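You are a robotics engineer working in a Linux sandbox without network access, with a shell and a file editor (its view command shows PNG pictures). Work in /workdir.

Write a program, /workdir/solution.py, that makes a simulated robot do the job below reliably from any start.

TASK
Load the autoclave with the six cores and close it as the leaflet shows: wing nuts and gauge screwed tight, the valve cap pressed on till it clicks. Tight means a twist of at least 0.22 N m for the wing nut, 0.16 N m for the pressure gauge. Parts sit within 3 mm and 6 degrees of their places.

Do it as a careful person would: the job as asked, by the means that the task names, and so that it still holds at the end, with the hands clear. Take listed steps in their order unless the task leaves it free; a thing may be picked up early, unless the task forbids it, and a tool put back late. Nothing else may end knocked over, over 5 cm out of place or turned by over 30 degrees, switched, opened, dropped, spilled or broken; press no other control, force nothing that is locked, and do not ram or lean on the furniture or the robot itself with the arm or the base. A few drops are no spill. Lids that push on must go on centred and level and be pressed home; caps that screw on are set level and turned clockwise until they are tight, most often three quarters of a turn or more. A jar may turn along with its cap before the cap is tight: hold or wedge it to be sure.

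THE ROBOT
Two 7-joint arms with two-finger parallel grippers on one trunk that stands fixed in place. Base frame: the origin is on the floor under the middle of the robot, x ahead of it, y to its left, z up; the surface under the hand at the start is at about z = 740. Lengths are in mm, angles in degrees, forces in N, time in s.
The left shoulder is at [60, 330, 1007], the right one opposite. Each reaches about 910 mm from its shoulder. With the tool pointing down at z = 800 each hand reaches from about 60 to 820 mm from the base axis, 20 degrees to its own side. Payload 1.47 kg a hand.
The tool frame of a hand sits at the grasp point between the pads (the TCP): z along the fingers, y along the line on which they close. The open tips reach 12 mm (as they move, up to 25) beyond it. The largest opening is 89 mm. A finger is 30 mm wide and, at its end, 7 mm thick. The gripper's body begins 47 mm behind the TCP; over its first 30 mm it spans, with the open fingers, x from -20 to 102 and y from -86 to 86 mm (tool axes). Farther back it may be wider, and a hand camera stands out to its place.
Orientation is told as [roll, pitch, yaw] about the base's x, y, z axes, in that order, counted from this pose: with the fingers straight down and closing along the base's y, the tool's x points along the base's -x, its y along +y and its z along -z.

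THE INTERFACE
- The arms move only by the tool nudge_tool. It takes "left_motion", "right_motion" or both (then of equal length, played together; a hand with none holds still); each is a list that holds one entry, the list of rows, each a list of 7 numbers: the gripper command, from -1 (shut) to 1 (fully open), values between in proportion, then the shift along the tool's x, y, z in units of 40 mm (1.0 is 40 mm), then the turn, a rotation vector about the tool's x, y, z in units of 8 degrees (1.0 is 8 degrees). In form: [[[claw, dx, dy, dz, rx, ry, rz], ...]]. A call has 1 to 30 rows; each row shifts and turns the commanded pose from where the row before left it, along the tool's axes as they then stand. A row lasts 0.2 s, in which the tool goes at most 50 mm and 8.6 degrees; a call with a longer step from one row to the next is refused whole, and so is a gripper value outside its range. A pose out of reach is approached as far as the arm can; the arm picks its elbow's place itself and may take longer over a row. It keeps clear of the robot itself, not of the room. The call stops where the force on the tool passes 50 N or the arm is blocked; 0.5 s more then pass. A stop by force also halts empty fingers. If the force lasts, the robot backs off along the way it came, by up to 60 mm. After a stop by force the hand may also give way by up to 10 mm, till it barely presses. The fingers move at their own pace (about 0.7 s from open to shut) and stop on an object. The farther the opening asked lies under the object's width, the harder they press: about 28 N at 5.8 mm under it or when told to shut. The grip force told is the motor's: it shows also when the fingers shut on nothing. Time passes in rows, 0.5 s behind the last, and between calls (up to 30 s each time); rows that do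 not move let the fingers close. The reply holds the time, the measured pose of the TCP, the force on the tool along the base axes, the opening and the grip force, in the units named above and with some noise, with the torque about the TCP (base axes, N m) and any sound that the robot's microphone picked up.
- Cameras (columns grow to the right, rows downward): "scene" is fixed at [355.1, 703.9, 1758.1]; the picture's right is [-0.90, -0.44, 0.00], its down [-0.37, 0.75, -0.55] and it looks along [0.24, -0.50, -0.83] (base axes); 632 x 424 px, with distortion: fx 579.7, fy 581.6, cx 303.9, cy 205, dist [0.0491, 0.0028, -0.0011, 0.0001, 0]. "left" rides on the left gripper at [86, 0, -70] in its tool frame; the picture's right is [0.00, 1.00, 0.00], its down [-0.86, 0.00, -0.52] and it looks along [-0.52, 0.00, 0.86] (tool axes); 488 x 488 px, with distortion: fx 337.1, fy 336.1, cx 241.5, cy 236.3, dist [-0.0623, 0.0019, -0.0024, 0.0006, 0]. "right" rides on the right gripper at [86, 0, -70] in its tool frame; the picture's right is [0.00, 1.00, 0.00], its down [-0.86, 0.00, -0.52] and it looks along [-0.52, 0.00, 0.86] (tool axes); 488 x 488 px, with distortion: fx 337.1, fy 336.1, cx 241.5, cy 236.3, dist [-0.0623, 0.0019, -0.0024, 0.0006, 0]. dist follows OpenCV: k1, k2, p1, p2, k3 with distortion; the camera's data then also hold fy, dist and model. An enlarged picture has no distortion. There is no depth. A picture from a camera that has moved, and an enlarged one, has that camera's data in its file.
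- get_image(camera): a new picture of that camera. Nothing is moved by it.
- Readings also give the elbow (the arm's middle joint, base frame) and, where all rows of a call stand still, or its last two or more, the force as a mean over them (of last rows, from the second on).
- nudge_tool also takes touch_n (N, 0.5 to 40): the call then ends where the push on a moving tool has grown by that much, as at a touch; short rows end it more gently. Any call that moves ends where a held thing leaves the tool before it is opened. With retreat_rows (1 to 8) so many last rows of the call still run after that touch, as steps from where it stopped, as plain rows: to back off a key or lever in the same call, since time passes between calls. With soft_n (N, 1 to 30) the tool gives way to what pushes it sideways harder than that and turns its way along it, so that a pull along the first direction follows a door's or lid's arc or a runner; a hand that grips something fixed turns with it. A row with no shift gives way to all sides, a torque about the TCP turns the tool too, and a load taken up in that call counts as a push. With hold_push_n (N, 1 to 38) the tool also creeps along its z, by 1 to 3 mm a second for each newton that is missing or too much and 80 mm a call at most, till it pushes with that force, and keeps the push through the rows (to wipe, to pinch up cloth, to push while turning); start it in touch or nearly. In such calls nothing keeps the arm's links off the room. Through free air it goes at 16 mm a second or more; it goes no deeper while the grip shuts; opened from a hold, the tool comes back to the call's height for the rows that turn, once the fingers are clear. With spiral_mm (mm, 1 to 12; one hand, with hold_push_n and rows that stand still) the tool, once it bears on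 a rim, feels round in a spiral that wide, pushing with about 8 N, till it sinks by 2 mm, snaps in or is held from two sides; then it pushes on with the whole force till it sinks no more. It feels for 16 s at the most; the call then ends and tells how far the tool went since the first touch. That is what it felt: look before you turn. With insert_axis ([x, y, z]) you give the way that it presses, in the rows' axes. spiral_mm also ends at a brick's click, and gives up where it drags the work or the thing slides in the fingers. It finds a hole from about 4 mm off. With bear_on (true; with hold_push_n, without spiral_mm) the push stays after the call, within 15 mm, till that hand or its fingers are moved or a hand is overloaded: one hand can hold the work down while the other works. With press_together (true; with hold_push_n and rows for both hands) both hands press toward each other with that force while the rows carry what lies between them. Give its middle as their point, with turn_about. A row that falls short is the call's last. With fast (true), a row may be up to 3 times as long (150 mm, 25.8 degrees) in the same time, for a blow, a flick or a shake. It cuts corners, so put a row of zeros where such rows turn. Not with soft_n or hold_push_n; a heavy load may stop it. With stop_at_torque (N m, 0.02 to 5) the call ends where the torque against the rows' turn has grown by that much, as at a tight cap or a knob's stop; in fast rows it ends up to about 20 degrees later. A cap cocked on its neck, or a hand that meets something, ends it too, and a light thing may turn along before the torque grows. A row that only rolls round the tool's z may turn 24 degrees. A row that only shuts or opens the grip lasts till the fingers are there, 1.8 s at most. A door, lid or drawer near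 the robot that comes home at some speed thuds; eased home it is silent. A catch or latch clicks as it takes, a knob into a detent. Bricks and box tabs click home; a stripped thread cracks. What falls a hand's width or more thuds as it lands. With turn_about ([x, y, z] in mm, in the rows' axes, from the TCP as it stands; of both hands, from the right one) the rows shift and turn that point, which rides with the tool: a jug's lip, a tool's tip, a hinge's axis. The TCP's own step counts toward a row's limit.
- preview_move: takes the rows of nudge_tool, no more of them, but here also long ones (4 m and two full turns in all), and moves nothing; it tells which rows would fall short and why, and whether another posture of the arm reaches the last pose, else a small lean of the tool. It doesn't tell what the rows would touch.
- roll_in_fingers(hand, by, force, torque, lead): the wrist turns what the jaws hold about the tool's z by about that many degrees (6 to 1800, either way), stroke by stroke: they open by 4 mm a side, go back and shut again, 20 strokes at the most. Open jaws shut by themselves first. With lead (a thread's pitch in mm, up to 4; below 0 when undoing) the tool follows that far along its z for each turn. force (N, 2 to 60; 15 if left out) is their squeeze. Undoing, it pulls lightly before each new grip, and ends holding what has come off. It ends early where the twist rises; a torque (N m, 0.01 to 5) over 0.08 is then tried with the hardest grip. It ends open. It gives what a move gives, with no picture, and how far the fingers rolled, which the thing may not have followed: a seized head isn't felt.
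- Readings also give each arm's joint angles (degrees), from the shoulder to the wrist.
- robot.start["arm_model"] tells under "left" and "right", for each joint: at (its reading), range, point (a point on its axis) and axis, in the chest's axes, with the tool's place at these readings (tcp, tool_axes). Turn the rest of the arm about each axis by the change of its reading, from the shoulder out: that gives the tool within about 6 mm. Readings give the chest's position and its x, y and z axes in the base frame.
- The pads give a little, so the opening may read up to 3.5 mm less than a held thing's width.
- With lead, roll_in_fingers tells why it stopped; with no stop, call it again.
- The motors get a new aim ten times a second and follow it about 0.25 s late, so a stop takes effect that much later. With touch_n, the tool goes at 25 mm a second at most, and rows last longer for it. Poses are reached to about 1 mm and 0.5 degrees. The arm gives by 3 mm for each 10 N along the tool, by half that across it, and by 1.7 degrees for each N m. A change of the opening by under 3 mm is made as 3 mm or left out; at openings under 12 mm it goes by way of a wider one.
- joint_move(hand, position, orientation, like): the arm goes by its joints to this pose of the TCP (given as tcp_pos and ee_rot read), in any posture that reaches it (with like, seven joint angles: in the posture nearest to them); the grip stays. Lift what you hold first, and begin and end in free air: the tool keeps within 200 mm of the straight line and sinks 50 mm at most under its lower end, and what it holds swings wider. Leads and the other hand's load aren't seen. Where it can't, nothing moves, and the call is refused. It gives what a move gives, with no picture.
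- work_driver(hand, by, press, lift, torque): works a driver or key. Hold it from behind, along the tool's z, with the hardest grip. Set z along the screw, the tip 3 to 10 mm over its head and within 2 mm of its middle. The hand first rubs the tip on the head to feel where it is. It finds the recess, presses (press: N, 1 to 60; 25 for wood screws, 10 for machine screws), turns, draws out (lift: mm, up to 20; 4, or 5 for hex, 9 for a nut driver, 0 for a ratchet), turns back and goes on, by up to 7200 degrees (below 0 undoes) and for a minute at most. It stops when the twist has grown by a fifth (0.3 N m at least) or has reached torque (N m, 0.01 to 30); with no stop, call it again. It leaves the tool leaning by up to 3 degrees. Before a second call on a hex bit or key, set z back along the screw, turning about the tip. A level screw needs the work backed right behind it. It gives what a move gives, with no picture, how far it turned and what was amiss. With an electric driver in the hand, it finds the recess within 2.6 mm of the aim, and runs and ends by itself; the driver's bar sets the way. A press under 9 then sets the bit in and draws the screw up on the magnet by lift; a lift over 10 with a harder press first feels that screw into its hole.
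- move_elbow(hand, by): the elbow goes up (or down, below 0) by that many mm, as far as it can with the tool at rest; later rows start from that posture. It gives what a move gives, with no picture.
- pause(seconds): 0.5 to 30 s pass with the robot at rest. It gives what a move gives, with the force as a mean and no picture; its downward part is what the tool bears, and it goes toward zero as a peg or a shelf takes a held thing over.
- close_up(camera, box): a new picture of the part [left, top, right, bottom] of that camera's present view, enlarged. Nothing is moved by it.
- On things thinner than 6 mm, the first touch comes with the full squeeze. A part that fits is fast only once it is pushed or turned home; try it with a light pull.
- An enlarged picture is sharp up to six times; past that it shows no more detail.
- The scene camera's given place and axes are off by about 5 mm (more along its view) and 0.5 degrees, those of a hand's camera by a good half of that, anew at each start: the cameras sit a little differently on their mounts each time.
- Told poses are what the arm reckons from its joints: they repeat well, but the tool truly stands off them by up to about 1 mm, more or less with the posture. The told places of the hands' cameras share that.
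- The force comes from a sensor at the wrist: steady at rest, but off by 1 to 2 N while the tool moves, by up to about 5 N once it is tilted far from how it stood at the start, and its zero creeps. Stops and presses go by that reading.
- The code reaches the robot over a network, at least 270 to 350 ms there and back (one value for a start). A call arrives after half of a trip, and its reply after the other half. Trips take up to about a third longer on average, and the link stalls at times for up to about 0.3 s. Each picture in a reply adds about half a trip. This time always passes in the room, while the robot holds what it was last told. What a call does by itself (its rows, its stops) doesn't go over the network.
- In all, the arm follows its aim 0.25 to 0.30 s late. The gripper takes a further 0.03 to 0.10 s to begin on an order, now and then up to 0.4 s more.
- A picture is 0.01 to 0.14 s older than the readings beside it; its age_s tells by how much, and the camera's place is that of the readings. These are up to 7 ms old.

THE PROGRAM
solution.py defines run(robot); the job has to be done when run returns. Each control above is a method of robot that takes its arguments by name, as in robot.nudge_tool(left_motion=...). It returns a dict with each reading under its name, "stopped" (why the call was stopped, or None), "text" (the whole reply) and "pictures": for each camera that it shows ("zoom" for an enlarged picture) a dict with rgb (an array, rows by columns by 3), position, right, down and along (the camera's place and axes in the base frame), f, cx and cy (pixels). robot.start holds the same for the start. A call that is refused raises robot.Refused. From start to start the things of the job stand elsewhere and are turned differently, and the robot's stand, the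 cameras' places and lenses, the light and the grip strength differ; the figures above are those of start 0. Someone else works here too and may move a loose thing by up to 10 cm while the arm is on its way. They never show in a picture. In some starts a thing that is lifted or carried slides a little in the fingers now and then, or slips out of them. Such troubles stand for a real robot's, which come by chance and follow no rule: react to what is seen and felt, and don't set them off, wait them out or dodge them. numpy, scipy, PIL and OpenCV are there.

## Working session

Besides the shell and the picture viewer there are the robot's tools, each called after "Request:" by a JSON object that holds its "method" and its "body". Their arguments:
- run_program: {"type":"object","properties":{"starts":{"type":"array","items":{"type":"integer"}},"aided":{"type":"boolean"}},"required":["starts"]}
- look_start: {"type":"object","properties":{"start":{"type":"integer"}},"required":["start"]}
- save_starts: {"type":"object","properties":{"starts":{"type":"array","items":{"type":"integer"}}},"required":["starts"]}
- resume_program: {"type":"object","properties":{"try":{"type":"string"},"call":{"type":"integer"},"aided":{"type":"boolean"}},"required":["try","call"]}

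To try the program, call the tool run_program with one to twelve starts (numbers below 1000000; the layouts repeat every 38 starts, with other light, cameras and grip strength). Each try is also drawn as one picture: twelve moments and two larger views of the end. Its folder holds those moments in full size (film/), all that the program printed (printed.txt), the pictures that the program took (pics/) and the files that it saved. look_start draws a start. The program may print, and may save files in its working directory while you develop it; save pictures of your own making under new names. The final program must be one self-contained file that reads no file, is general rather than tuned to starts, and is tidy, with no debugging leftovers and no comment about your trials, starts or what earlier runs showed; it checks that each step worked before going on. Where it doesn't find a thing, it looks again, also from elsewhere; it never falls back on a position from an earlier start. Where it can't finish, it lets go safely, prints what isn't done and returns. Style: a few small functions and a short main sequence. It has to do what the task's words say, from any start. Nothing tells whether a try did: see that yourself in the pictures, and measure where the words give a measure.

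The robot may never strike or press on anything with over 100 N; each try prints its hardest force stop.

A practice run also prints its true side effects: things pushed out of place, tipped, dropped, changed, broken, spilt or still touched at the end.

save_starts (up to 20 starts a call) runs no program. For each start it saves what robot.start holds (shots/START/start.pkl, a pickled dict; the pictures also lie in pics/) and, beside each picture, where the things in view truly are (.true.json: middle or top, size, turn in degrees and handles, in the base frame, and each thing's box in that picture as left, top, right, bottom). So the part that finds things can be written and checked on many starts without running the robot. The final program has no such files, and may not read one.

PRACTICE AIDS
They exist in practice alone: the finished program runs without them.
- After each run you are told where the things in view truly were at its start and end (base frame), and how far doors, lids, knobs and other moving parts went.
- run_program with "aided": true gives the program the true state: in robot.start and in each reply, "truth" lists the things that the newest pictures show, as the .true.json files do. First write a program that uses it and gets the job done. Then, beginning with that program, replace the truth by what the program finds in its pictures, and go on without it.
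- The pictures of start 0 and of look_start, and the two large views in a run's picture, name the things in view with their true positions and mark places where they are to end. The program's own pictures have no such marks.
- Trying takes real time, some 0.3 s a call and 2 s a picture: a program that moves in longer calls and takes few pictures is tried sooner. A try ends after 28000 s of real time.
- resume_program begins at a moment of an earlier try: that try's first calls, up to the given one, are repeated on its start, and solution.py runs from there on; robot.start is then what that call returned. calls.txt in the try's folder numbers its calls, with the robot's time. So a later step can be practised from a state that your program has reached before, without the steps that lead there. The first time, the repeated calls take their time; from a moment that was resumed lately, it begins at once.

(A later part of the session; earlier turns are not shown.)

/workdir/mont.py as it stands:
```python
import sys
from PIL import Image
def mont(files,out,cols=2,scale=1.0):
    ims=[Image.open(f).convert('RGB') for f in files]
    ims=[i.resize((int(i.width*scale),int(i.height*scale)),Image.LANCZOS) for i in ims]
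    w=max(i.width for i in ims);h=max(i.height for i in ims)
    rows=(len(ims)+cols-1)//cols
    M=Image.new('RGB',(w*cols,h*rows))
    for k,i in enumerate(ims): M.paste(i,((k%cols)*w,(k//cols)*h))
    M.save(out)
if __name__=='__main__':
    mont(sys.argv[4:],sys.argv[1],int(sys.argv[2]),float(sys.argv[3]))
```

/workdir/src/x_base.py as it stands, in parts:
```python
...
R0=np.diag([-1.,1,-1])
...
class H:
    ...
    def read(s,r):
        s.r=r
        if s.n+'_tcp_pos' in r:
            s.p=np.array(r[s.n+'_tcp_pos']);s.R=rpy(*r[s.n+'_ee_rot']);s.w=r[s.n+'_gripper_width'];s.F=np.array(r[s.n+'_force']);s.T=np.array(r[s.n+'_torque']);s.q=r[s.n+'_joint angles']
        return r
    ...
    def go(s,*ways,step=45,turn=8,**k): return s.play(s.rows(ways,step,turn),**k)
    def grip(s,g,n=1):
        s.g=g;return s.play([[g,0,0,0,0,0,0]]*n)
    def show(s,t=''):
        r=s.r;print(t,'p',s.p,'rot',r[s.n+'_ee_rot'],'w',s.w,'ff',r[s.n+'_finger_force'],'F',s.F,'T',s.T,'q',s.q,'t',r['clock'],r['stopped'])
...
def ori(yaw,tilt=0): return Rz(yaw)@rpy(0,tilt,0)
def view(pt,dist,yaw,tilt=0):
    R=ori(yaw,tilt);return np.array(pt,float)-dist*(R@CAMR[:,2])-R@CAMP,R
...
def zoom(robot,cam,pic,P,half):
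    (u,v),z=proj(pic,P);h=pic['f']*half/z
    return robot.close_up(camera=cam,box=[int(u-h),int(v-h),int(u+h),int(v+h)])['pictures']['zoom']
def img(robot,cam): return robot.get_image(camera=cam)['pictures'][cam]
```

Request:
{"method": "run_program", "body": {"starts": [0], "aided": true}}

```text
start 0: the program ran to its end; ended at 38 s after 30 calls; force stops 0; side effects: none; picture: runs/006_start0/film.png
truly, at the start (base frame, mm): lower carrier middle [702.0, 234.0, 779.0], turned 91.0 degrees; core shelf middle [563.0, 230.0, 754.0], turned -80.0 degrees; concrete core middle [428.0, 194.0, 752.0], turned -5.0 degrees; concrete core middle [394.0, 127.0, 752.0], turned 60.0 degrees; concrete core middle [764.0, 63.0, 752.0], turned -125.0 degrees; concrete core middle [496.0, 324.0, 752.0], turned 135.0 degrees; concrete core middle [356.0, 270.0, 752.0], turned 90.0 degrees; concrete core middle [487.0, 398.0, 752.0], turned -171.0 degrees; red seal middle [672.0, 415.0, 744.0], turned -92.0 degrees; autoclave lid middle [734.0, -139.0, 760.0], turned 88.0 degrees; thick washer middle [435.0, -113.0, 757.0], turned -98.0 degrees; thick washer middle [428.0, -163.0, 757.0], turned -98.0 degrees; thick washer middle [421.0, -212.0, 757.0], turned -98.0 degrees; thick washer middle [413.0, -262.0, 757.0], turned -98.0 degrees; wing nut middle [382.0, 57.0, 748.0], turned 174.0 degrees; wing nut middle [426.0, -48.0, 748.0], turned 67.0 degrees
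truly, at the end (base frame, mm): lower carrier middle [702.0, 234.0, 779.0], turned 91.0 degrees; core shelf middle [563.0, 230.0, 754.0], turned -80.0 degrees; concrete core middle [428.0, 194.0, 752.0], turned -5.0 degrees; concrete core middle [394.0, 127.0, 752.0], turned 60.0 degrees; concrete core middle [764.0, 63.0, 752.0], turned -125.0 degrees; concrete core middle [496.0, 324.0, 752.0], turned 135.0 degrees; concrete core middle [487.0, 398.0, 752.0], turned -171.0 degrees; red seal middle [672.0, 415.0, 744.0], turned -92.0 degrees; autoclave lid middle [734.0, -139.0, 760.0], turned 88.0 degrees; thick washer middle [435.0, -113.0, 757.0], turned -98.0 degrees; thick washer middle [428.0, -163.0, 757.0], turned -98.0 degrees; thick washer middle [421.0, -212.0, 757.0], turned -98.0 degrees; thick washer middle [413.0, -262.0, 757.0], turned -98.0 degrees; wing nut middle [382.0, 57.0, 748.0], turned 174.0 degrees; wing nut middle [426.0, -48.0, 748.0], turned 67.0 degrees; wing nut middle [556.0, -107.0, 748.0], turned -91.0 degrees
 p [ 399.6 -349.8 1000.1] rot [-0.2, 0.1, -179.8] w 88.8 ff 0.0 F [ 0.2 -0.2  0. ] T [0.03 0.03 0.  ] q [-1.0, -26.6, -2.1, 136.8, -0.8, 69.7, -2.8] t 3.5 None
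 p [ 500.1  199.9 1000.1] rot [-0.1, -0.2, 120.0] w 88.8 ff 0.0 F [0.2 0.  0.2] T [0.   0.02 0.  ] q [39.0, -3.3, -21.9, 114.9, -1.6, 68.3, -42.3] t 6.5 None
 p [554.6  62.9 985.9] rot [0.3, 30.9, 160.4] w 88.8 ff 0.2 F [ 0.1 -0.2 -0.1] T [0.01 0.01 0.01] q [41.0, -0.6, -12.0, 126.8, -11.8, 23.6, 18.8] t 8.8 None
 p [ 700.3 -153.6  894.8] rot [0.1, 30.5, -160.1] w 88.8 ff 0.0 F [ 0.  -0.1  0.6] T [-0.01  0.03 -0.01] q [9.2, 25.4, 6.4, 108.4, 0.1, 16.0, -5.7] t 30.1 None
 p [726.8 -78.5 901. ] rot [3.5, -4.3, -100.7] w 88.8 ff 0.1 F [-0.1 -0.6  0.2] T [ 0.09 -0.01  0.01] q [20.7, 66.4, 8.4, 25.1, -13.3, 88.3, -55.1] t 33.8 None
```

```bash
cd /workdir; d=$(ls -d runs/* | tail -1); ls $d/pics/*.png | xargs -n1 basename | tr '\n' ' '; python3 mont.py v/b.png 3 1 $(ls $d/pics/*zoom.png)
```

```text
000_left.png 000_right.png 000_scene.png 005_left.png 006_zoom.png 009_left.png 010_zoom.png 012_left.png 013_zoom.png 016_left.png 017_zoom.png 019_left.png 020_zoom.png 023_left.png 024_zoom.png 028_right.png 029_zoom.png 031_right.png 032_zoom.png 035_right.png 036_zoom.png 
```

View /workdir/v/b.png

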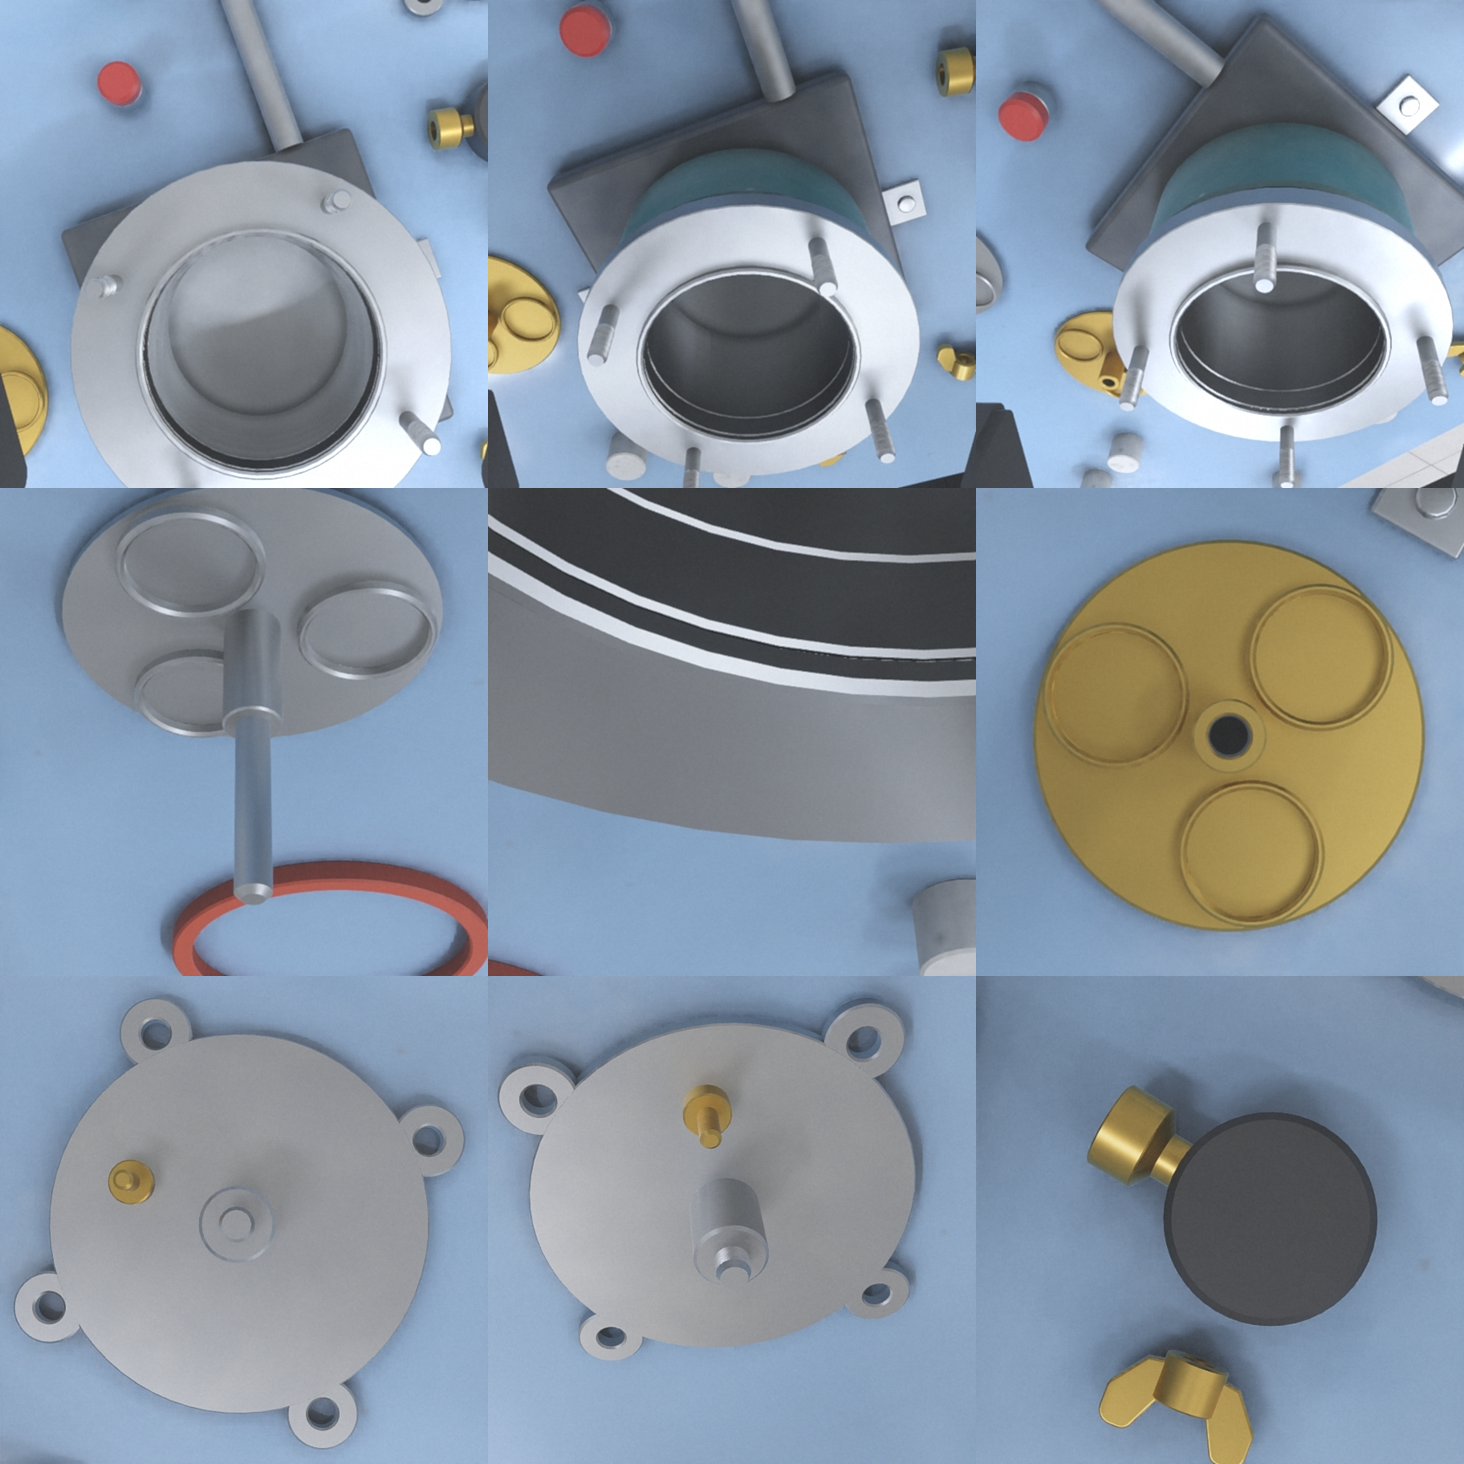

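```bash
cd /workdir; cat > dv.py <<'EOF'
import json,numpy as np,cv2
from PIL import Image
np.set_printoptions(precision=2,suppress=True,linewidth=160)
def load(f):
    d=json.load(open(f.replace('.png','.json')))
    d={k:(np.array(v) if isinstance(v,list) else v) for k,v in d.items()}
    d['rgb']=np.array(Image.open(f).convert('RGB'));return d
def ray(p,u,v):
    d=p['along']+p['right']*(u-p['cx'])/p['f']+p['down']*(v-p['cy'])/p.get('fy',p['f']);return d/np.linalg.norm(d)
def tri(*obs):
    A=0;b=0
    for p,u,v in obs:
        d=ray(p,u,v);M=np.eye(3)-np.outer(d,d);A=A+M;b=b+M@p['position']
    X=np.linalg.solve(A,b);return X,[round(float(np.linalg.norm(np.cross(X-p['position'],ray(p,u,v)))),2) for p,u,v in obs]
def onz(p,u,v,z):
    d=ray(p,u,v);return p['position']+d*(z-p['position'][2])/d[2]
EOF
python3 - <<'EOF'
from dv import *
d='runs/006_start0/pics/'
a,b,c=[load(d+f'{i:03d}_zoom.png') for i in (6,10,13)]
print(tri((a,102,288),(b,108,357),(c,151,405)))
print(tri((a,341,201),(b,340,289),(c,288,286)))
print(tri((a,431,447),(b,399,457),(c,464,400)))
print(tri((b,124,311),(c,166,351)),tri((b,330,243),(c,290,228)),tri((b,386,405),(c,451,342)))
print(tri((a,119,83),(b,96,30),(c,47,116)),'cap')
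print(tri((b,419,204),(c,434,106)),'bolt')
for z in (830,):
  print(onz(a,71,358,z),onz(a,451,358,z),onz(a,139,358,z),onz(a,387,358,z))
l1,l2=load(d+'029_zoom.png'),load(d+'032_zoom.png')
for p,q in [((156,57),(536-488,123)),((428,164),(864-488,67)),((322,437),(877-488,317)),((48,331),(609-488,360)),((236,247),(734-488,300)),((125,203),(711-488,163))]:
    print(tri((l1,*p),(l2,*q)))
EOF
ls runs/006_start0/pics/*true* 2>/dev/null | head -3
```

```text
(array([593.69, 103.66, 872.75]), [1.7, 1.24, 0.6])
(array([593.2 ,  12.89, 872.31]), [0.31, 0.51, 0.35])
(array([500.67,  12.37, 872.34]), [0.13, 0.22, 0.21])
(array([593.39, 104.5 , 840.83]), [0.18, 0.18]) (array([594.72,  11.9 , 840.66]), [0.02, 0.02]) (array([500.6 ,  11.69, 840.67]), [0.08, 0.08])
(array([693.48,  84.83, 759.21]), [0.36, 0.27, 0.2]) cap
(array([547.47, -37.5 , 745.8 ]), [0.08, 0.08]) bolt
[569.77 134.95 830.  ] [515.64 -15.14 830.  ] [560.11 108.16 830.  ] [524.78  10.19 830.  ]
(array([735.15, -82.29, 812.21]), [40.73, 40.73])
(array([ 834.8 , -241.66,  434.1 ]), [3.66, 3.66])
(array([ 734.08, -152.49,  814.13]), [39.69, 39.69])
(array([ 704.47, -106.41,  833.77]), [0.92, 0.92])
(array([ 732.52, -136.95,  784.35]), [0.46, 0.46])
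(array([ 733.37, -101.41,  768.14]), [0.46, 0.46])
```

```bash
cd /workdir; cat >> src/x_base.py <<'EOF'
def jm(h,p,R,like=None):
    e=Rot.from_matrix(R@R0.T).as_euler('xyz',degrees=True)
    k={'like':like} if like else {}
    return h.read(h.robot.joint_move(hand=h.n,position=[float(x) for x in p],orientation=[float(x) for x in e],**k))
LOG=open('log.txt','w')
def log(*a): print(*a,file=LOG,flush=True)
def shot(h,pt,dist,yaw,tilt,*zs):
    h.go(view(pt,dist,yaw,tilt));r=h.robot.get_image(camera=h.n);p=r['pictures'][h.n]
    log('shot',pt,h.p,h.r[h.n+'_ee_rot'],h.q,[t for t in r.get('truth',[]) if t['name'] not in('concrete core','thick washer','lower carrier','core shelf','red seal','autoclave lid')])
    for z in zs:
        P,half=z if isinstance(z,tuple) else (pt,z)
        try: zoom(h.robot,h.n,p,P,half)
        except h.robot.Refused as e: log(e)
EOF
cat > src/x1.py <<'EOF'
def run(robot):
    L=H(robot,'left');R=H(robot,'right')
    jm(R,[400,-350,1000],ori(180),[0,0,0,100,0,80,0])
    jm(L,[500,200,1000],ori(120),[0,0,0,100,0,80,0])
    shot(L,[547,58,840],250,75,-30,([547,58,840],90),([560,8,845],25),([540,108,845],25))
    shot(L,[693,85,750],250,120,-15,25)
    shot(L,[702,234,775],300,90,-30,55)
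    shot(L,[563,230,750],330,270-360+180,-5,50)
    L.go(([400,400,1000],ori(150)))
    shot(R,[430,-140,755],230,270,-25,40)
    shot(R,[430,-140,755],230,200,31,40)
    shot(R,[556,-107,748],230,200,31,25)
    shot(R,[556,-107,748],230,270,0,25,([610,-95,750],40))
    shot(R,[610,-95,750],250,290,-25,40)
    shot(R,[734,-139,755],330,290,-35,70)
    shot(R,[600,-260,755],230,270,-25,55)
    shot(R,[600,-260,755],230,200,31,55)
EOF
cat src/x_base.py src/x1.py > solution.py
```

```text
(no output)
```

Request:
{"method": "run_program", "body": {"starts": [0], "aided": true}}

```text
start 0: the program ran to its end; ended at 50 s after 42 calls; force stops 0; side effects: none; picture: runs/007_start0/film.png
truly, at the start (base frame, mm): lower carrier middle [702.0, 234.0, 779.0], turned 91.0 degrees; core shelf middle [563.0, 230.0, 754.0], turned -80.0 degrees; concrete core middle [428.0, 194.0, 752.0], turned -5.0 degrees; concrete core middle [394.0, 127.0, 752.0], turned 60.0 degrees; concrete core middle [764.0, 63.0, 752.0], turned -125.0 degrees; concrete core middle [496.0, 324.0, 752.0], turned 135.0 degrees; concrete core middle [356.0, 270.0, 752.0], turned 90.0 degrees; concrete core middle [487.0, 398.0, 752.0], turned -171.0 degrees; red seal middle [672.0, 415.0, 744.0], turned -92.0 degrees; autoclave lid middle [734.0, -139.0, 760.0], turned 88.0 degrees; thick washer middle [435.0, -113.0, 757.0], turned -98.0 degrees; thick washer middle [428.0, -163.0, 757.0], turned -98.0 degrees; thick washer middle [421.0, -212.0, 757.0], turned -98.0 degrees; thick washer middle [413.0, -262.0, 757.0], turned -98.0 degrees; wing nut middle [382.0, 57.0, 748.0], turned 174.0 degrees; wing nut middle [426.0, -48.0, 748.0], turned 67.0 degrees
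truly, at the end (base frame, mm): lower carrier middle [702.0, 234.0, 779.0], turned 91.0 degrees; core shelf middle [563.0, 230.0, 754.0], turned -80.0 degrees; concrete core middle [428.0, 194.0, 752.0], turned -5.0 degrees; concrete core middle [394.0, 127.0, 752.0], turned 60.0 degrees; concrete core middle [764.0, 63.0, 752.0], turned -125.0 degrees; concrete core middle [496.0, 324.0, 752.0], turned 135.0 degrees; concrete core middle [356.0, 270.0, 752.0], turned 90.0 degrees; concrete core middle [487.0, 398.0, 752.0], turned -171.0 degrees; red seal middle [672.0, 415.0, 744.0], turned -92.0 degrees; autoclave lid middle [734.0, -139.0, 760.0], turned 88.0 degrees; thick washer middle [435.0, -113.0, 757.0], turned -98.0 degrees; thick washer middle [428.0, -163.0, 757.0], turned -98.0 degrees; thick washer middle [421.0, -212.0, 757.0], turned -98.0 degrees; thick washer middle [413.0, -262.0, 757.0], turned -98.0 degrees; wing nut middle [382.0, 57.0, 748.0], turned 174.0 degrees; wing nut middle [426.0, -48.0, 748.0], turned 67.0 degrees
```

```bash
cd /workdir; d=$(ls -d runs/* | tail -1); ls $d; ls $d/pics/*zoom.png | xargs -n1 basename | tr '\n' ' '; python3 mont.py v/b.png 4 1 $(ls $d/pics/*zoom.png); grep -o "{'name': '[a-z ]*', [^}]*}" $d/log.txt | sort -u; cut -c1-120 $d/log.txt
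```

```text
calls.txt
film
film.png
log.txt
pics
printed.txt
solution.py
006_zoom.png 007_zoom.png 008_zoom.png 012_zoom.png 015_zoom.png 019_zoom.png 024_zoom.png 027_zoom.png 031_zoom.png 034_zoom.png 035_zoom.png 039_zoom.png 042_zoom.png 046_zoom.png 049_zoom.png {'name': 'wing nut', 'centre': [382.0, 57.0, 748.0], 'size': [38.0, 16.0, 22.0], 'yaw': 174.0, 'tilt': 90, 'foot_top_z': [740.0, 756.0]}
{'name': 'wing nut', 'centre': [426.0, -48.0, 748.0], 'size': [38.0, 16.0, 22.0], 'yaw': 67.0, 'tilt': 90, 'foot_top_z': [740.0, 756.0]}
{'name': 'wing nut', 'centre': [505.0, -378.0, 748.0], 'size': [38.0, 16.0, 22.0], 'yaw': -30.0, 'tilt': 90, 'foot_top_z': [740.0, 756.0]}
shot [547, 58, 840] [517.6 -47.3 942. ] [0.1, -30.2, 74.9] [55.7, 41.1, -10.2, 64.9, -18.6, 91.2, -55.7] [{'name': 'wing
shot [693, 85, 750] [599.9 -22.  918.9] [-1.8, -24.4, 92.8] [43.2, 67.5, -13.4, 20.8, -7.8, 106.5, -52.4] [{'name': 'win
shot [702, 234, 775] [606.9 -12.1 916.2] [-1.6, -24.9, 92.7] [42.8, 66.6, -14.2, 23.1, -7.7, 105.3, -53.4] [{'name': 'wi
shot [563, 230, 750] [563.6 126.2 955.3] [0.1, -4.9, 90.0] [40.2, 16.9, -18.7, 98.2, 0.9, 67.7, -68.2] [{'name': 'wing n
shot [430, -140, 755] [430.  -55.  856.9] [0.0, -24.9, -90.1] [25.0, 20.6, 21.9, 110.0, -25.6, 71.8, -30.4] [{'name': 'w
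shot [430, -140, 755] [ 395.5 -154.6  881.4] [-0.1, 31.0, -160.1] [15.3, -23.9, 16.9, 169.4, 5.7, 3.2, 7.1] [{'name': 'w
shot [556, -107, 748] [ 520.5 -119.4  873.3] [0.0, 30.9, -160.0] [-16.5, 4.6, 36.2, 142.6, -38.5, 3.5, 36.7] [{'name': '
shot [556, -107, 748] [555.3 -75.2 874.7] [-0.2, 0.2, -90.1] [-16.7, 32.6, 52.0, 102.5, -29.1, 59.6, -43.7] [{'name': 'w
shot [610, -95, 750] [ 5.755e+02 -5.000e-01  8.626e+02] [-0.1, -25.1, -70.0] [15.6, 47.6, 39.8, 75.2, -50.4, 84.2, -47.7
shot [734, -139, 755] [634.5  24.7 874.2] [-1.0, -31.8, -69.1] [36.5, 72.2, 29.7, 24.0, -56.3, 102.0, -64.7] [{'name': '
shot [600, -260, 755] [ 603.1 -174.   855.9] [0.9, -24.4, -90.6] [-3.5, 37.7, 36.7, 90.6, -44.4, 76.6, -42.2] [{'name': 
shot [600, -260, 755] [ 564.8 -273.   880.7] [0.0, 31.2, -160.0] [-48.1, 4.2, 56.8, 142.4, 31.1, 5.5, -42.7] [{'name': '
```

View /workdir/v/b.png

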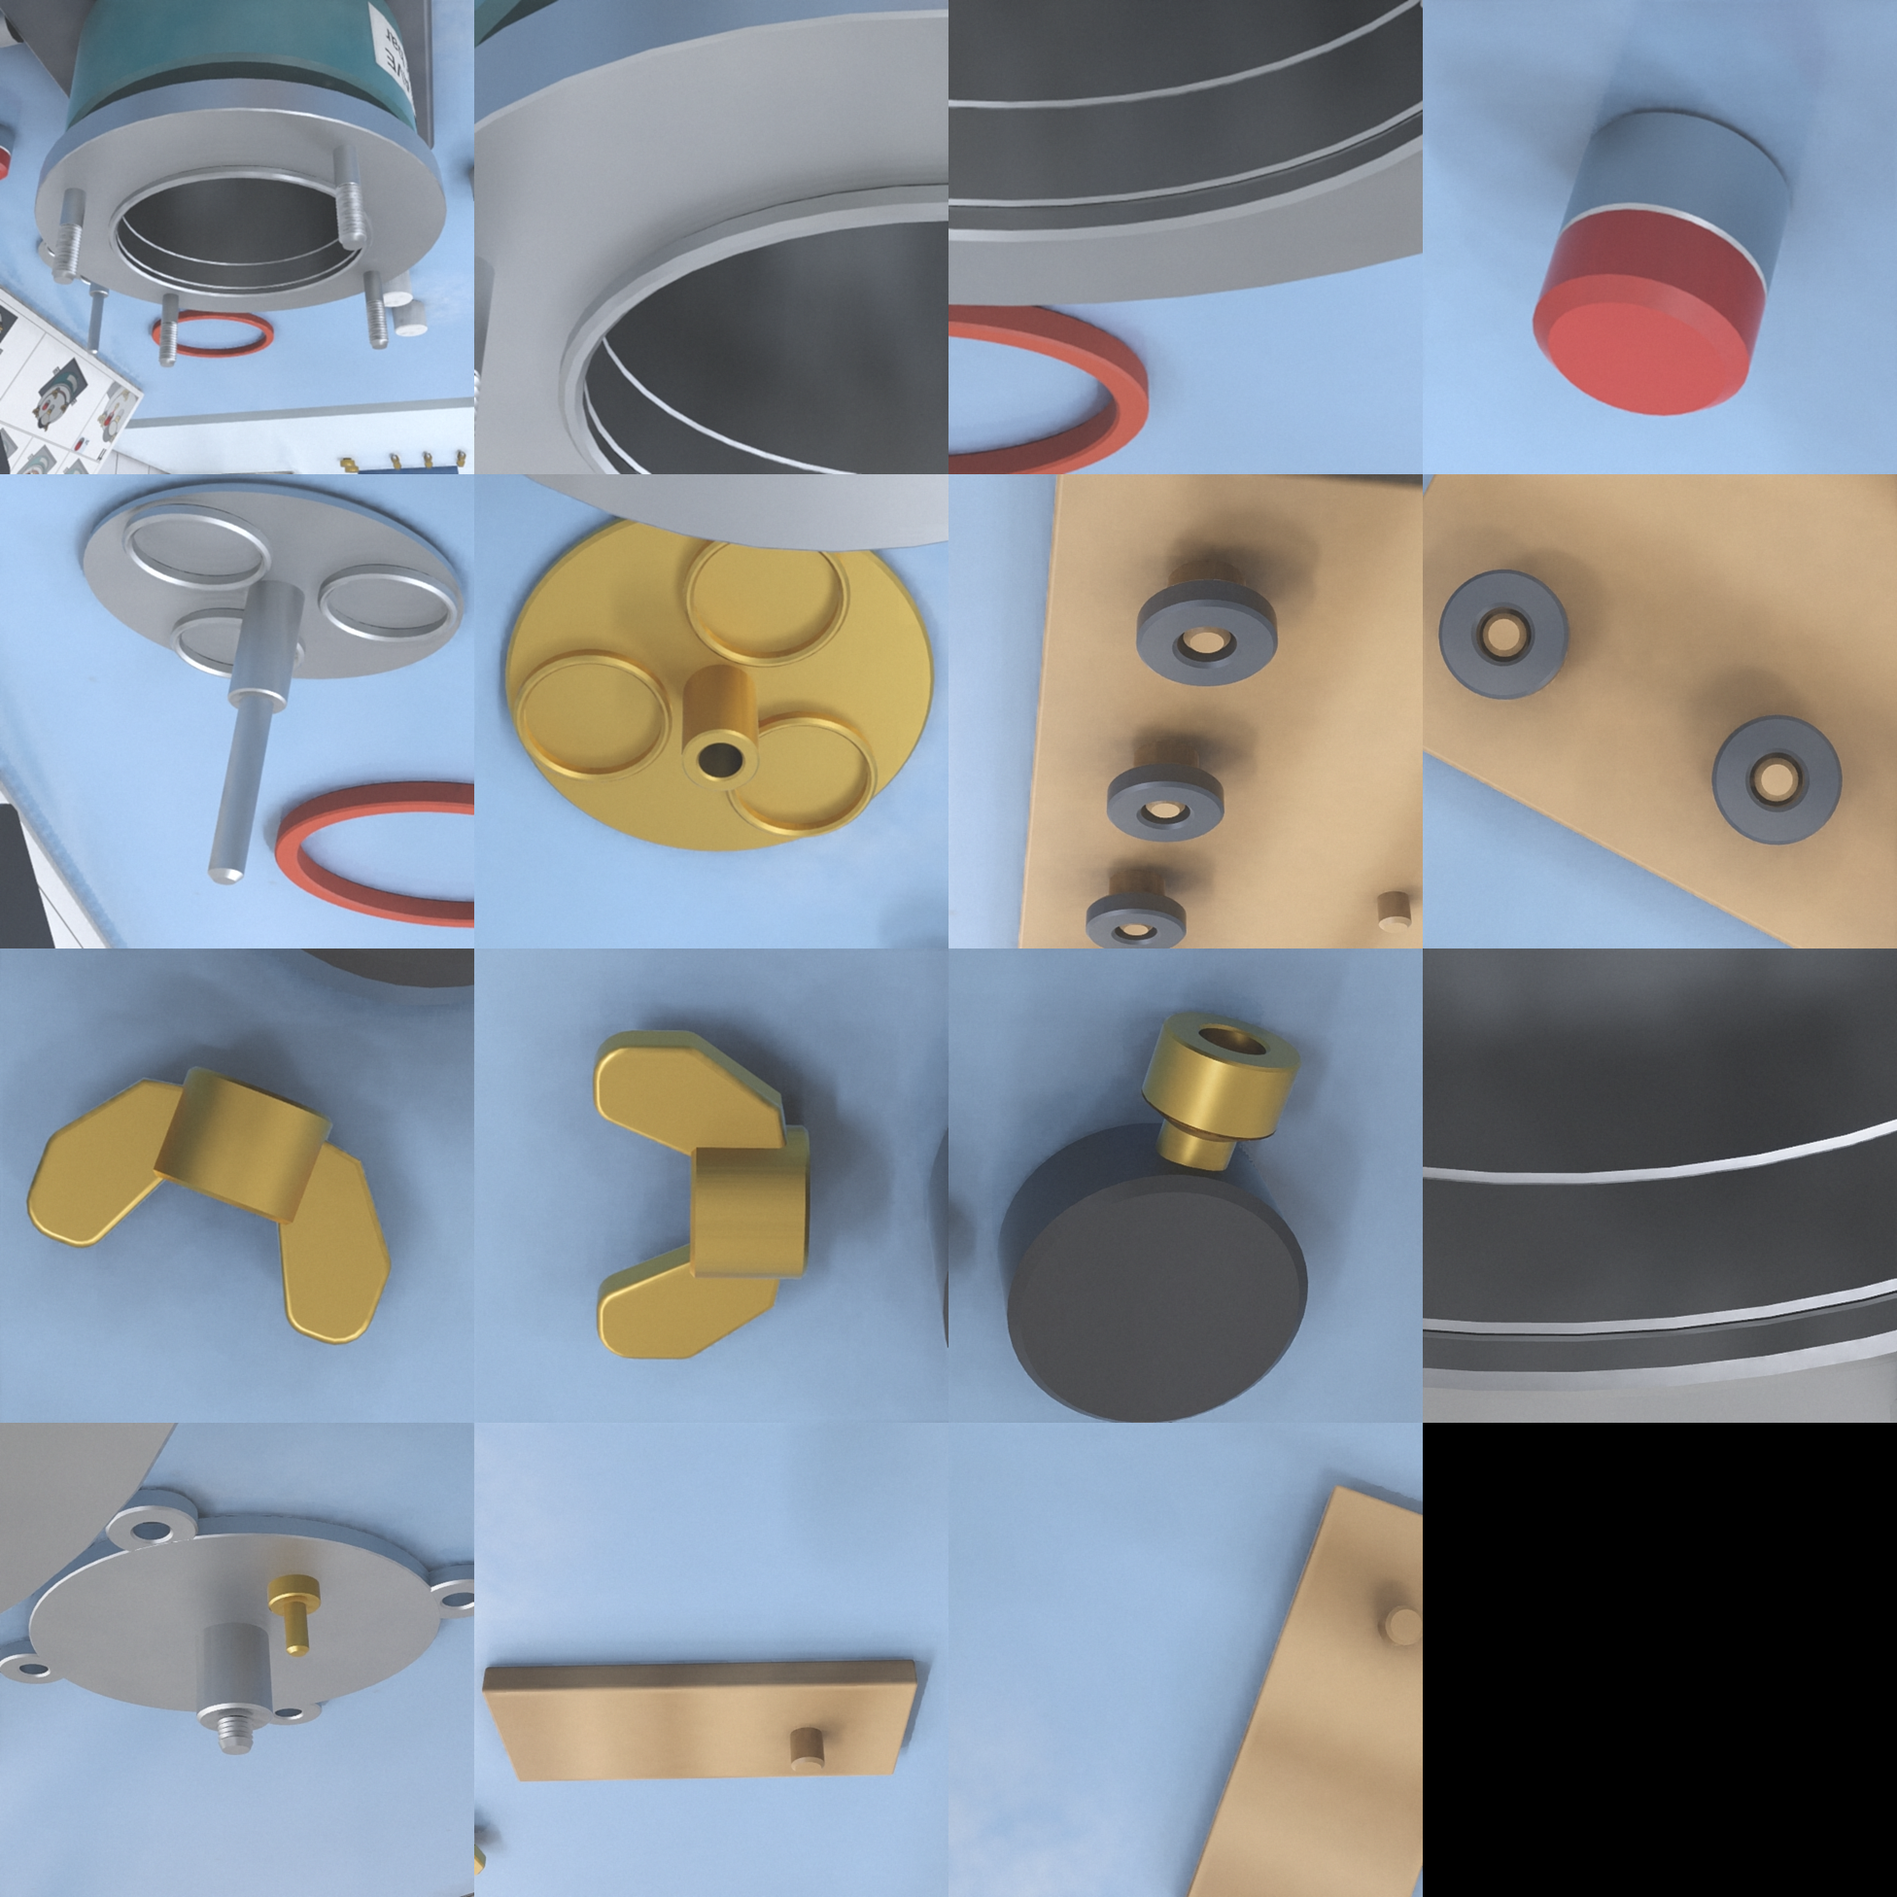

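```bash
cd /workdir; cat > src/x1.py <<'EOF'
def run(robot):
    L=H(robot,'left');R=H(robot,'right')
    jm(R,[400,-350,1000],ori(180),[0,0,0,100,0,80,0])
    jm(L,[450,150,1000],ori(90),[0,0,0,100,0,80,0])
    # left: fingers pointing to -y, camera underneath
    QL=ori(90,90);print(QL)
    jm(L,[450,60,880],ori(-90,-90));L.show()
    R.go(view([450,80,880],300,270,31));R.show()
    for w in (89,46,32,16,0):
        L.grip(w/44.5-1);L.read(robot.pause(seconds=0.5));log(w,L.w,L.p,L.r['left_ee_rot'])
        p=img(robot,'right');zoom(robot,'right',p,[450,90,880],75);img(robot,'left')
EOF
cat > src/x1.py <<'EOF'
def run(robot):
    L=H(robot,'left');R=H(robot,'right')
    jm(R,[400,-350,1000],ori(180),[0,0,0,100,0,80,0])
    jm(L,[400,100,950],ori(90),[0,0,0,100,0,80,0])
    jm(R,[400,-200,1100],ori(-90),[0,0,0,100,0,80,-90])
    R.go(view([400,100,975],330,270,-59));R.show()
    for w in (89,46,32,16,0):
        L.grip(w/44.5-1);L.read(robot.pause(seconds=0.5));log(w,L.w,L.p,L.r['left_ee_rot'])
        p=img(robot,'right');zoom(robot,'right',p,[400,100,985],80);img(robot,'left')
    L.grip(32/44.5-1)
    L.go(([400,100,950],ori(180)));log(L.w,L.p,L.r['left_ee_rot'])
    p=img(robot,'right');zoom(robot,'right',p,[430,100,1030],130)
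EOF
sed -i 's/jm(L,\[400,100,950\],ori(90)/jm(L,[400,100,950],ori(90)/' src/x1.py
cat src/x_base.py src/x1.py > solution.py
```

```text
(no output)
```

Request:
{"method": "run_program", "body": {"starts": [0], "aided": true}}

```text
start 0: the program crashed; ended at 13 s after 8 calls; force stops 0; side effects: none; picture: runs/008_start0/film.png
truly, at the start (base frame, mm): lower carrier middle [702.0, 234.0, 779.0], turned 91.0 degrees; core shelf middle [563.0, 230.0, 754.0], turned -80.0 degrees; concrete core middle [428.0, 194.0, 752.0], turned -5.0 degrees; concrete core middle [394.0, 127.0, 752.0], turned 60.0 degrees; concrete core middle [764.0, 63.0, 752.0], turned -125.0 degrees; concrete core middle [496.0, 324.0, 752.0], turned 135.0 degrees; concrete core middle [356.0, 270.0, 752.0], turned 90.0 degrees; concrete core middle [487.0, 398.0, 752.0], turned -171.0 degrees; red seal middle [672.0, 415.0, 744.0], turned -92.0 degrees; autoclave lid middle [734.0, -139.0, 760.0], turned 88.0 degrees; thick washer middle [435.0, -113.0, 757.0], turned -98.0 degrees; thick washer middle [428.0, -163.0, 757.0], turned -98.0 degrees; thick washer middle [421.0, -212.0, 757.0], turned -98.0 degrees; thick washer middle [413.0, -262.0, 757.0], turned -98.0 degrees; wing nut middle [382.0, 57.0, 748.0], turned 174.0 degrees; wing nut middle [426.0, -48.0, 748.0], turned 67.0 degrees
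truly, at the end (base frame, mm): lower carrier middle [702.0, 234.0, 779.0], turned 91.0 degrees; core shelf middle [563.0, 230.0, 754.0], turned -80.0 degrees; concrete core middle [428.0, 194.0, 752.0], turned -5.0 degrees; concrete core middle [394.0, 127.0, 752.0], turned 60.0 degrees; concrete core middle [764.0, 63.0, 752.0], turned -125.0 degrees; concrete core middle [496.0, 324.0, 752.0], turned 135.0 degrees; concrete core middle [356.0, 270.0, 752.0], turned 90.0 degrees; concrete core middle [487.0, 398.0, 752.0], turned -171.0 degrees; red seal middle [672.0, 415.0, 744.0], turned -92.0 degrees; autoclave lid middle [734.0, -139.0, 760.0], turned 88.0 degrees; thick washer middle [435.0, -113.0, 757.0], turned -98.0 degrees; thick washer middle [428.0, -163.0, 757.0], turned -98.0 degrees; thick washer middle [421.0, -212.0, 757.0], turned -98.0 degrees; thick washer middle [413.0, -262.0, 757.0], turned -98.0 degrees; wing nut middle [382.0, 57.0, 748.0], turned 174.0 degrees; wing nut middle [426.0, -48.0, 748.0], turned 67.0 degrees
 p [ 400.6  -68.2 1078.9] rot [0.0, -14.8, -90.0] w 88.8 ff 0.0 F [-0.3 -0.6  0.4] T [ 0.09 -0.04  0.01] q [26.1, -1.4, 17.3, 99.2, -10.3, 92.3, -46.1] t 10.3 None
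Traceback (most recent call last):
  File "solution.py", line 68, in run
    p=img(robot,'right');zoom(robot,'right',p,[400,100,985],80);img(robot,'left')
                         ~~~~^^^^^^^^^^^^^^^^^^^^^^^^^^^^^^^^^^
  File "solution.py", line 45, in zoom
    return robot.close_up(camera=cam,box=[int(u-h),int(v-h),int(u+h),int(v+h)])['pictures']['zoom']
           ~~~~~~~~~~~~~~^^^^^^^^^^^^^^^^^^^^^^^^^^^^^^^^^^^^^^^^^^^^^^^^^^^^^^
Refused: -307 is not a number from 0 to 488
```

```bash
cd /workdir; d=$(ls -d runs/* | tail -1); ls $d/pics/*zoom.png | xargs -n1 basename | tr '\n' ' '; python3 mont.py v/b.png 3 1 $(ls $d/pics/*zoom.png);  cut -c1-120 $d/log.txt
```

```text
89 88.8 [400.2 100.1 950.2] [0.3, 0.0, 89.9]ls: cannot access 'runs/008_start0/pics/*zoom.png': No such file or directory
basename: missing operand
Try 'basename --help' for more information.
ls: cannot access 'runs/008_start0/pics/*zoom.png': No such file or directory
Traceback (most recent call last):
  File "/workdir/mont.py", line 12, in <module>
    mont(sys.argv[4:],sys.argv[1],int(sys.argv[2]),float(sys.argv[3]))
    ~~~~^^^^^^^^^^^^^^^^^^^^^^^^^^^^^^^^^^^^^^^^^^^^^^^^^^^^^^^^^^^^^^
  File "/workdir/mont.py", line 6, in mont
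    w=max(i.width for i in ims);h=max(i.height for i in ims)
ValueError: max() iterable argument is empty
```

View /workdir/v/b.png

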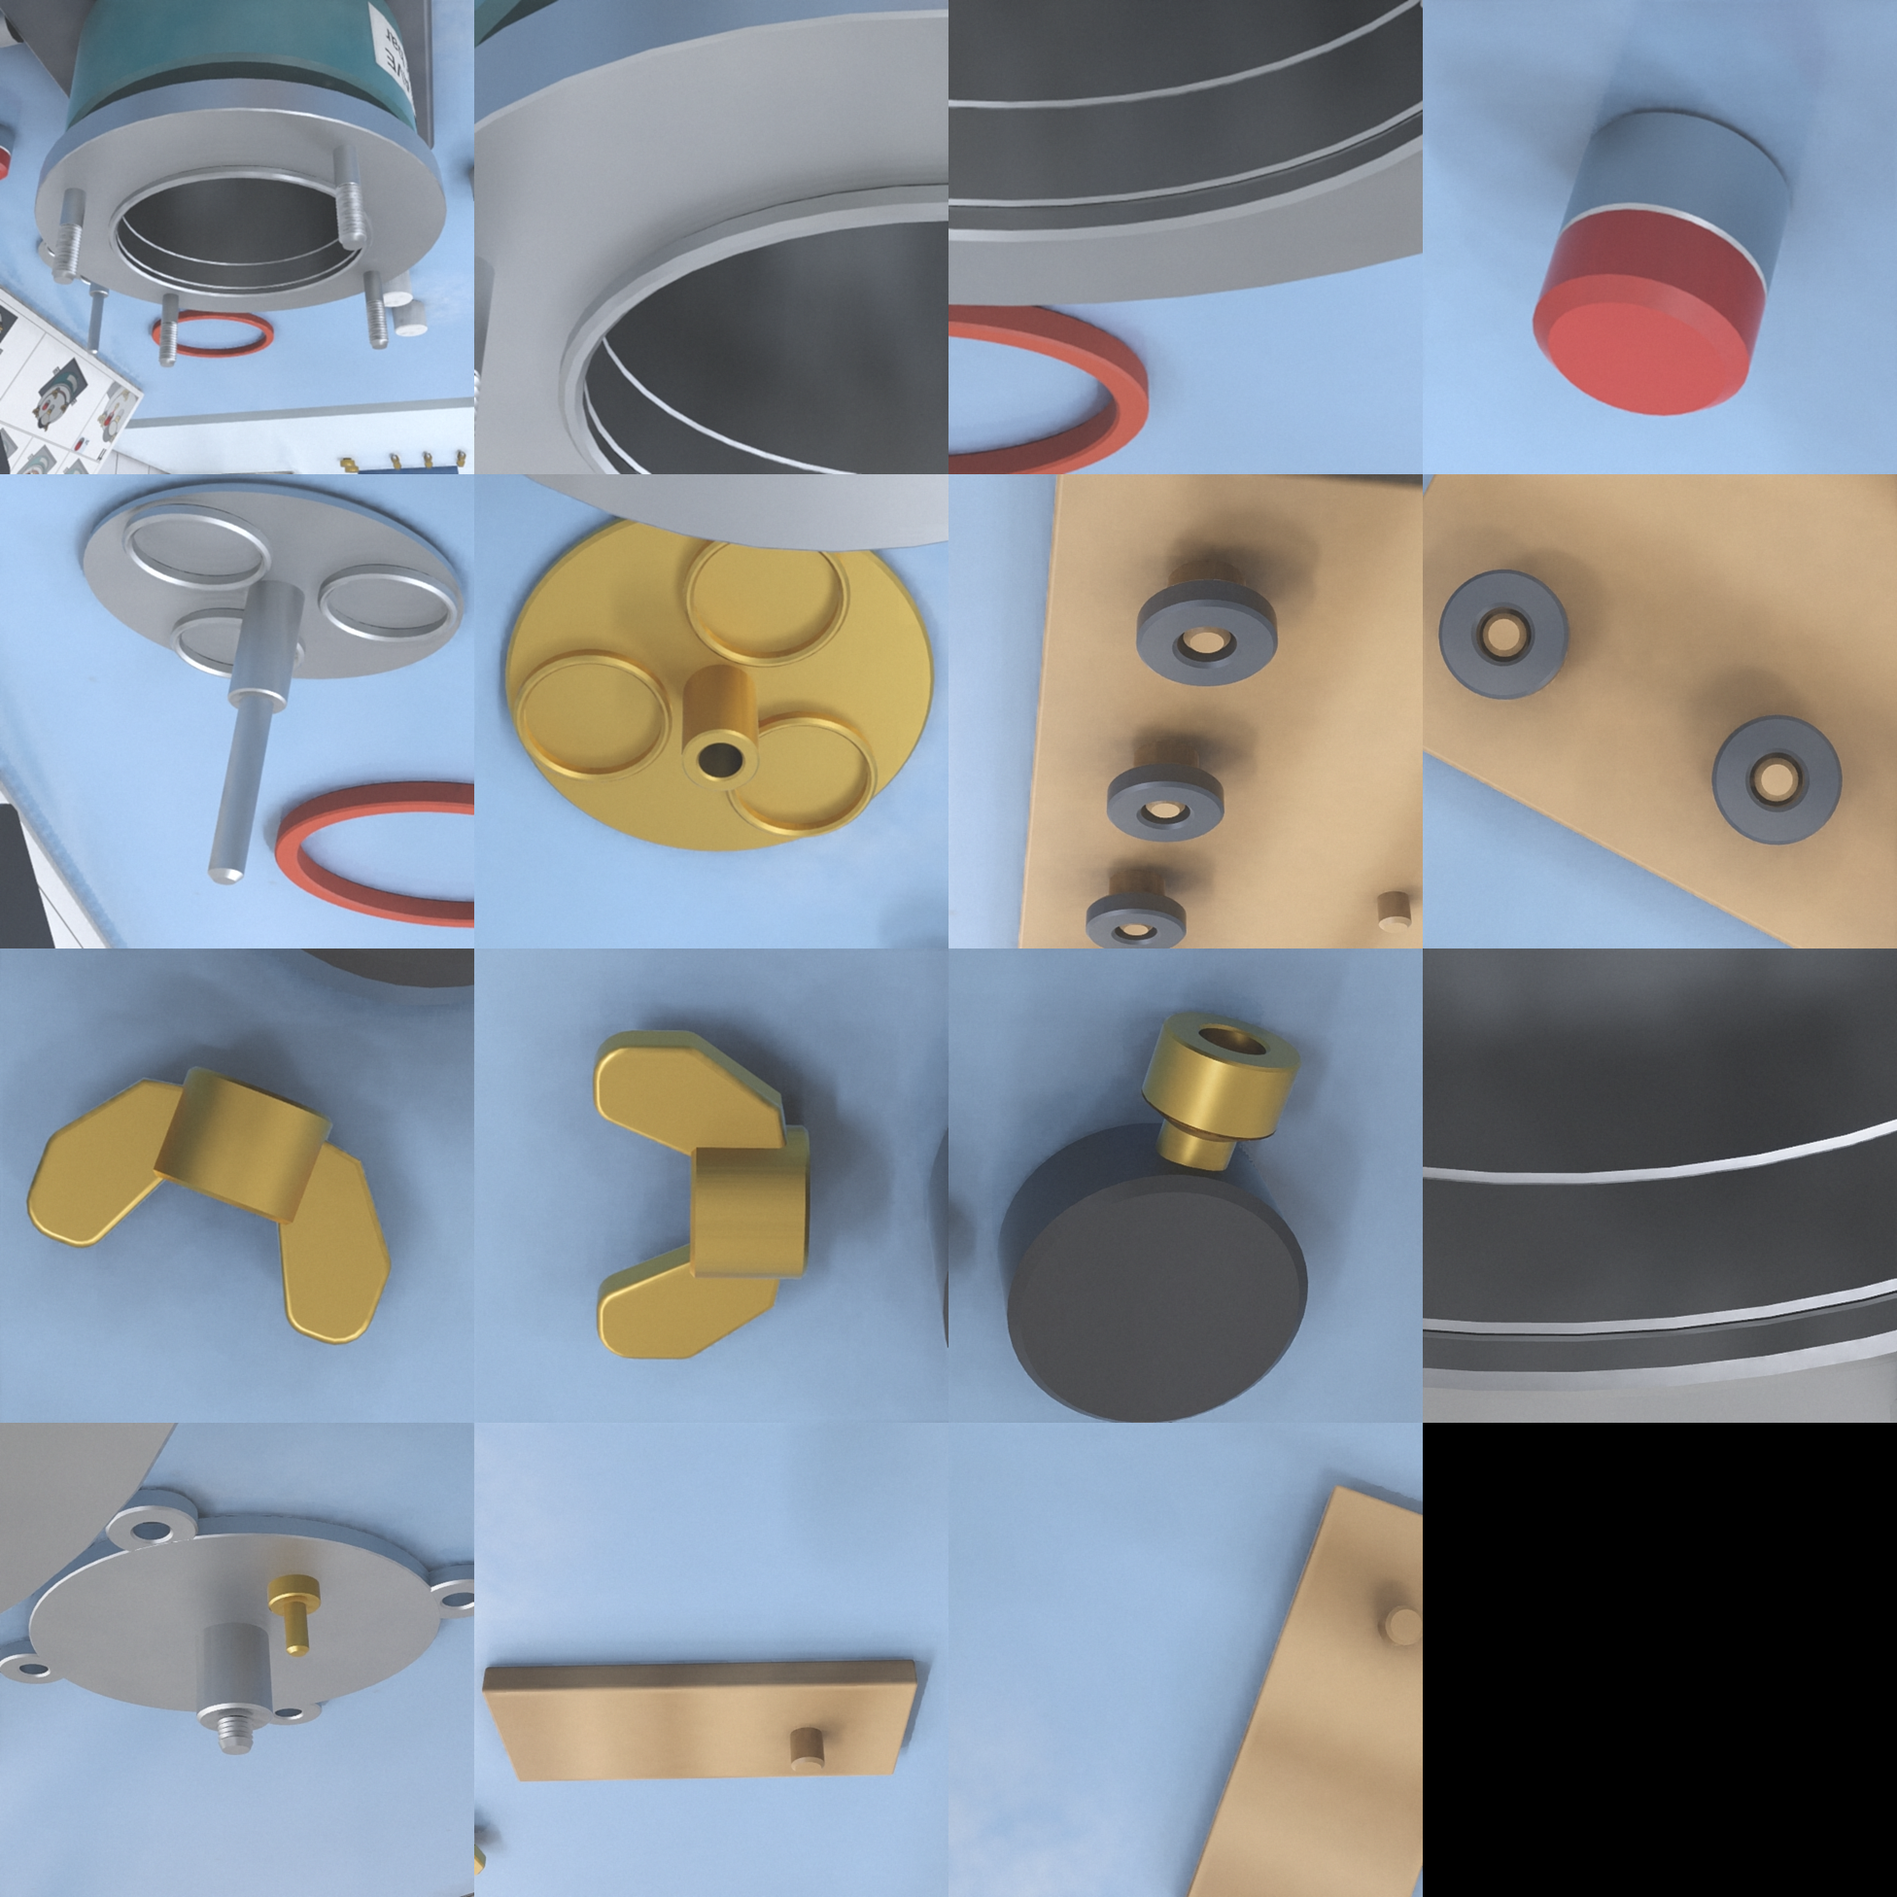

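```bash
cd /workdir; cat > src/x1.py <<'EOF'
def run(robot):
    L=H(robot,'left');R=H(robot,'right')
    jm(R,[400,-350,1000],ori(180),[0,0,0,100,0,80,0])
    jm(L,[450,200,950],ori(270),[0,0,0,100,0,80,90])
    jm(R,[450,-200,1050],ori(90),[0,0,0,100,0,80,90])
    R.go(view([450,200,975],330,90,-59));R.show()
    for w in (89,46,32,16,0):
        L.grip(w/44.5-1);L.read(robot.pause(seconds=0.5));log(w,L.w,L.p,L.r['left_ee_rot'])
        p=img(robot,'right');zoom(robot,'right',p,[450,200,985],80);img(robot,'left')
    L.grip(32/44.5-1)
    L.go(([450,200,950],ori(180)));log(L.w,L.p,L.r['left_ee_rot'])
    p=img(robot,'right');zoom(robot,'right',p,[480,200,1030],130)
EOF
cat src/x_base.py src/x1.py > solution.py; rm v/b.png
```

```text
(no output)
```

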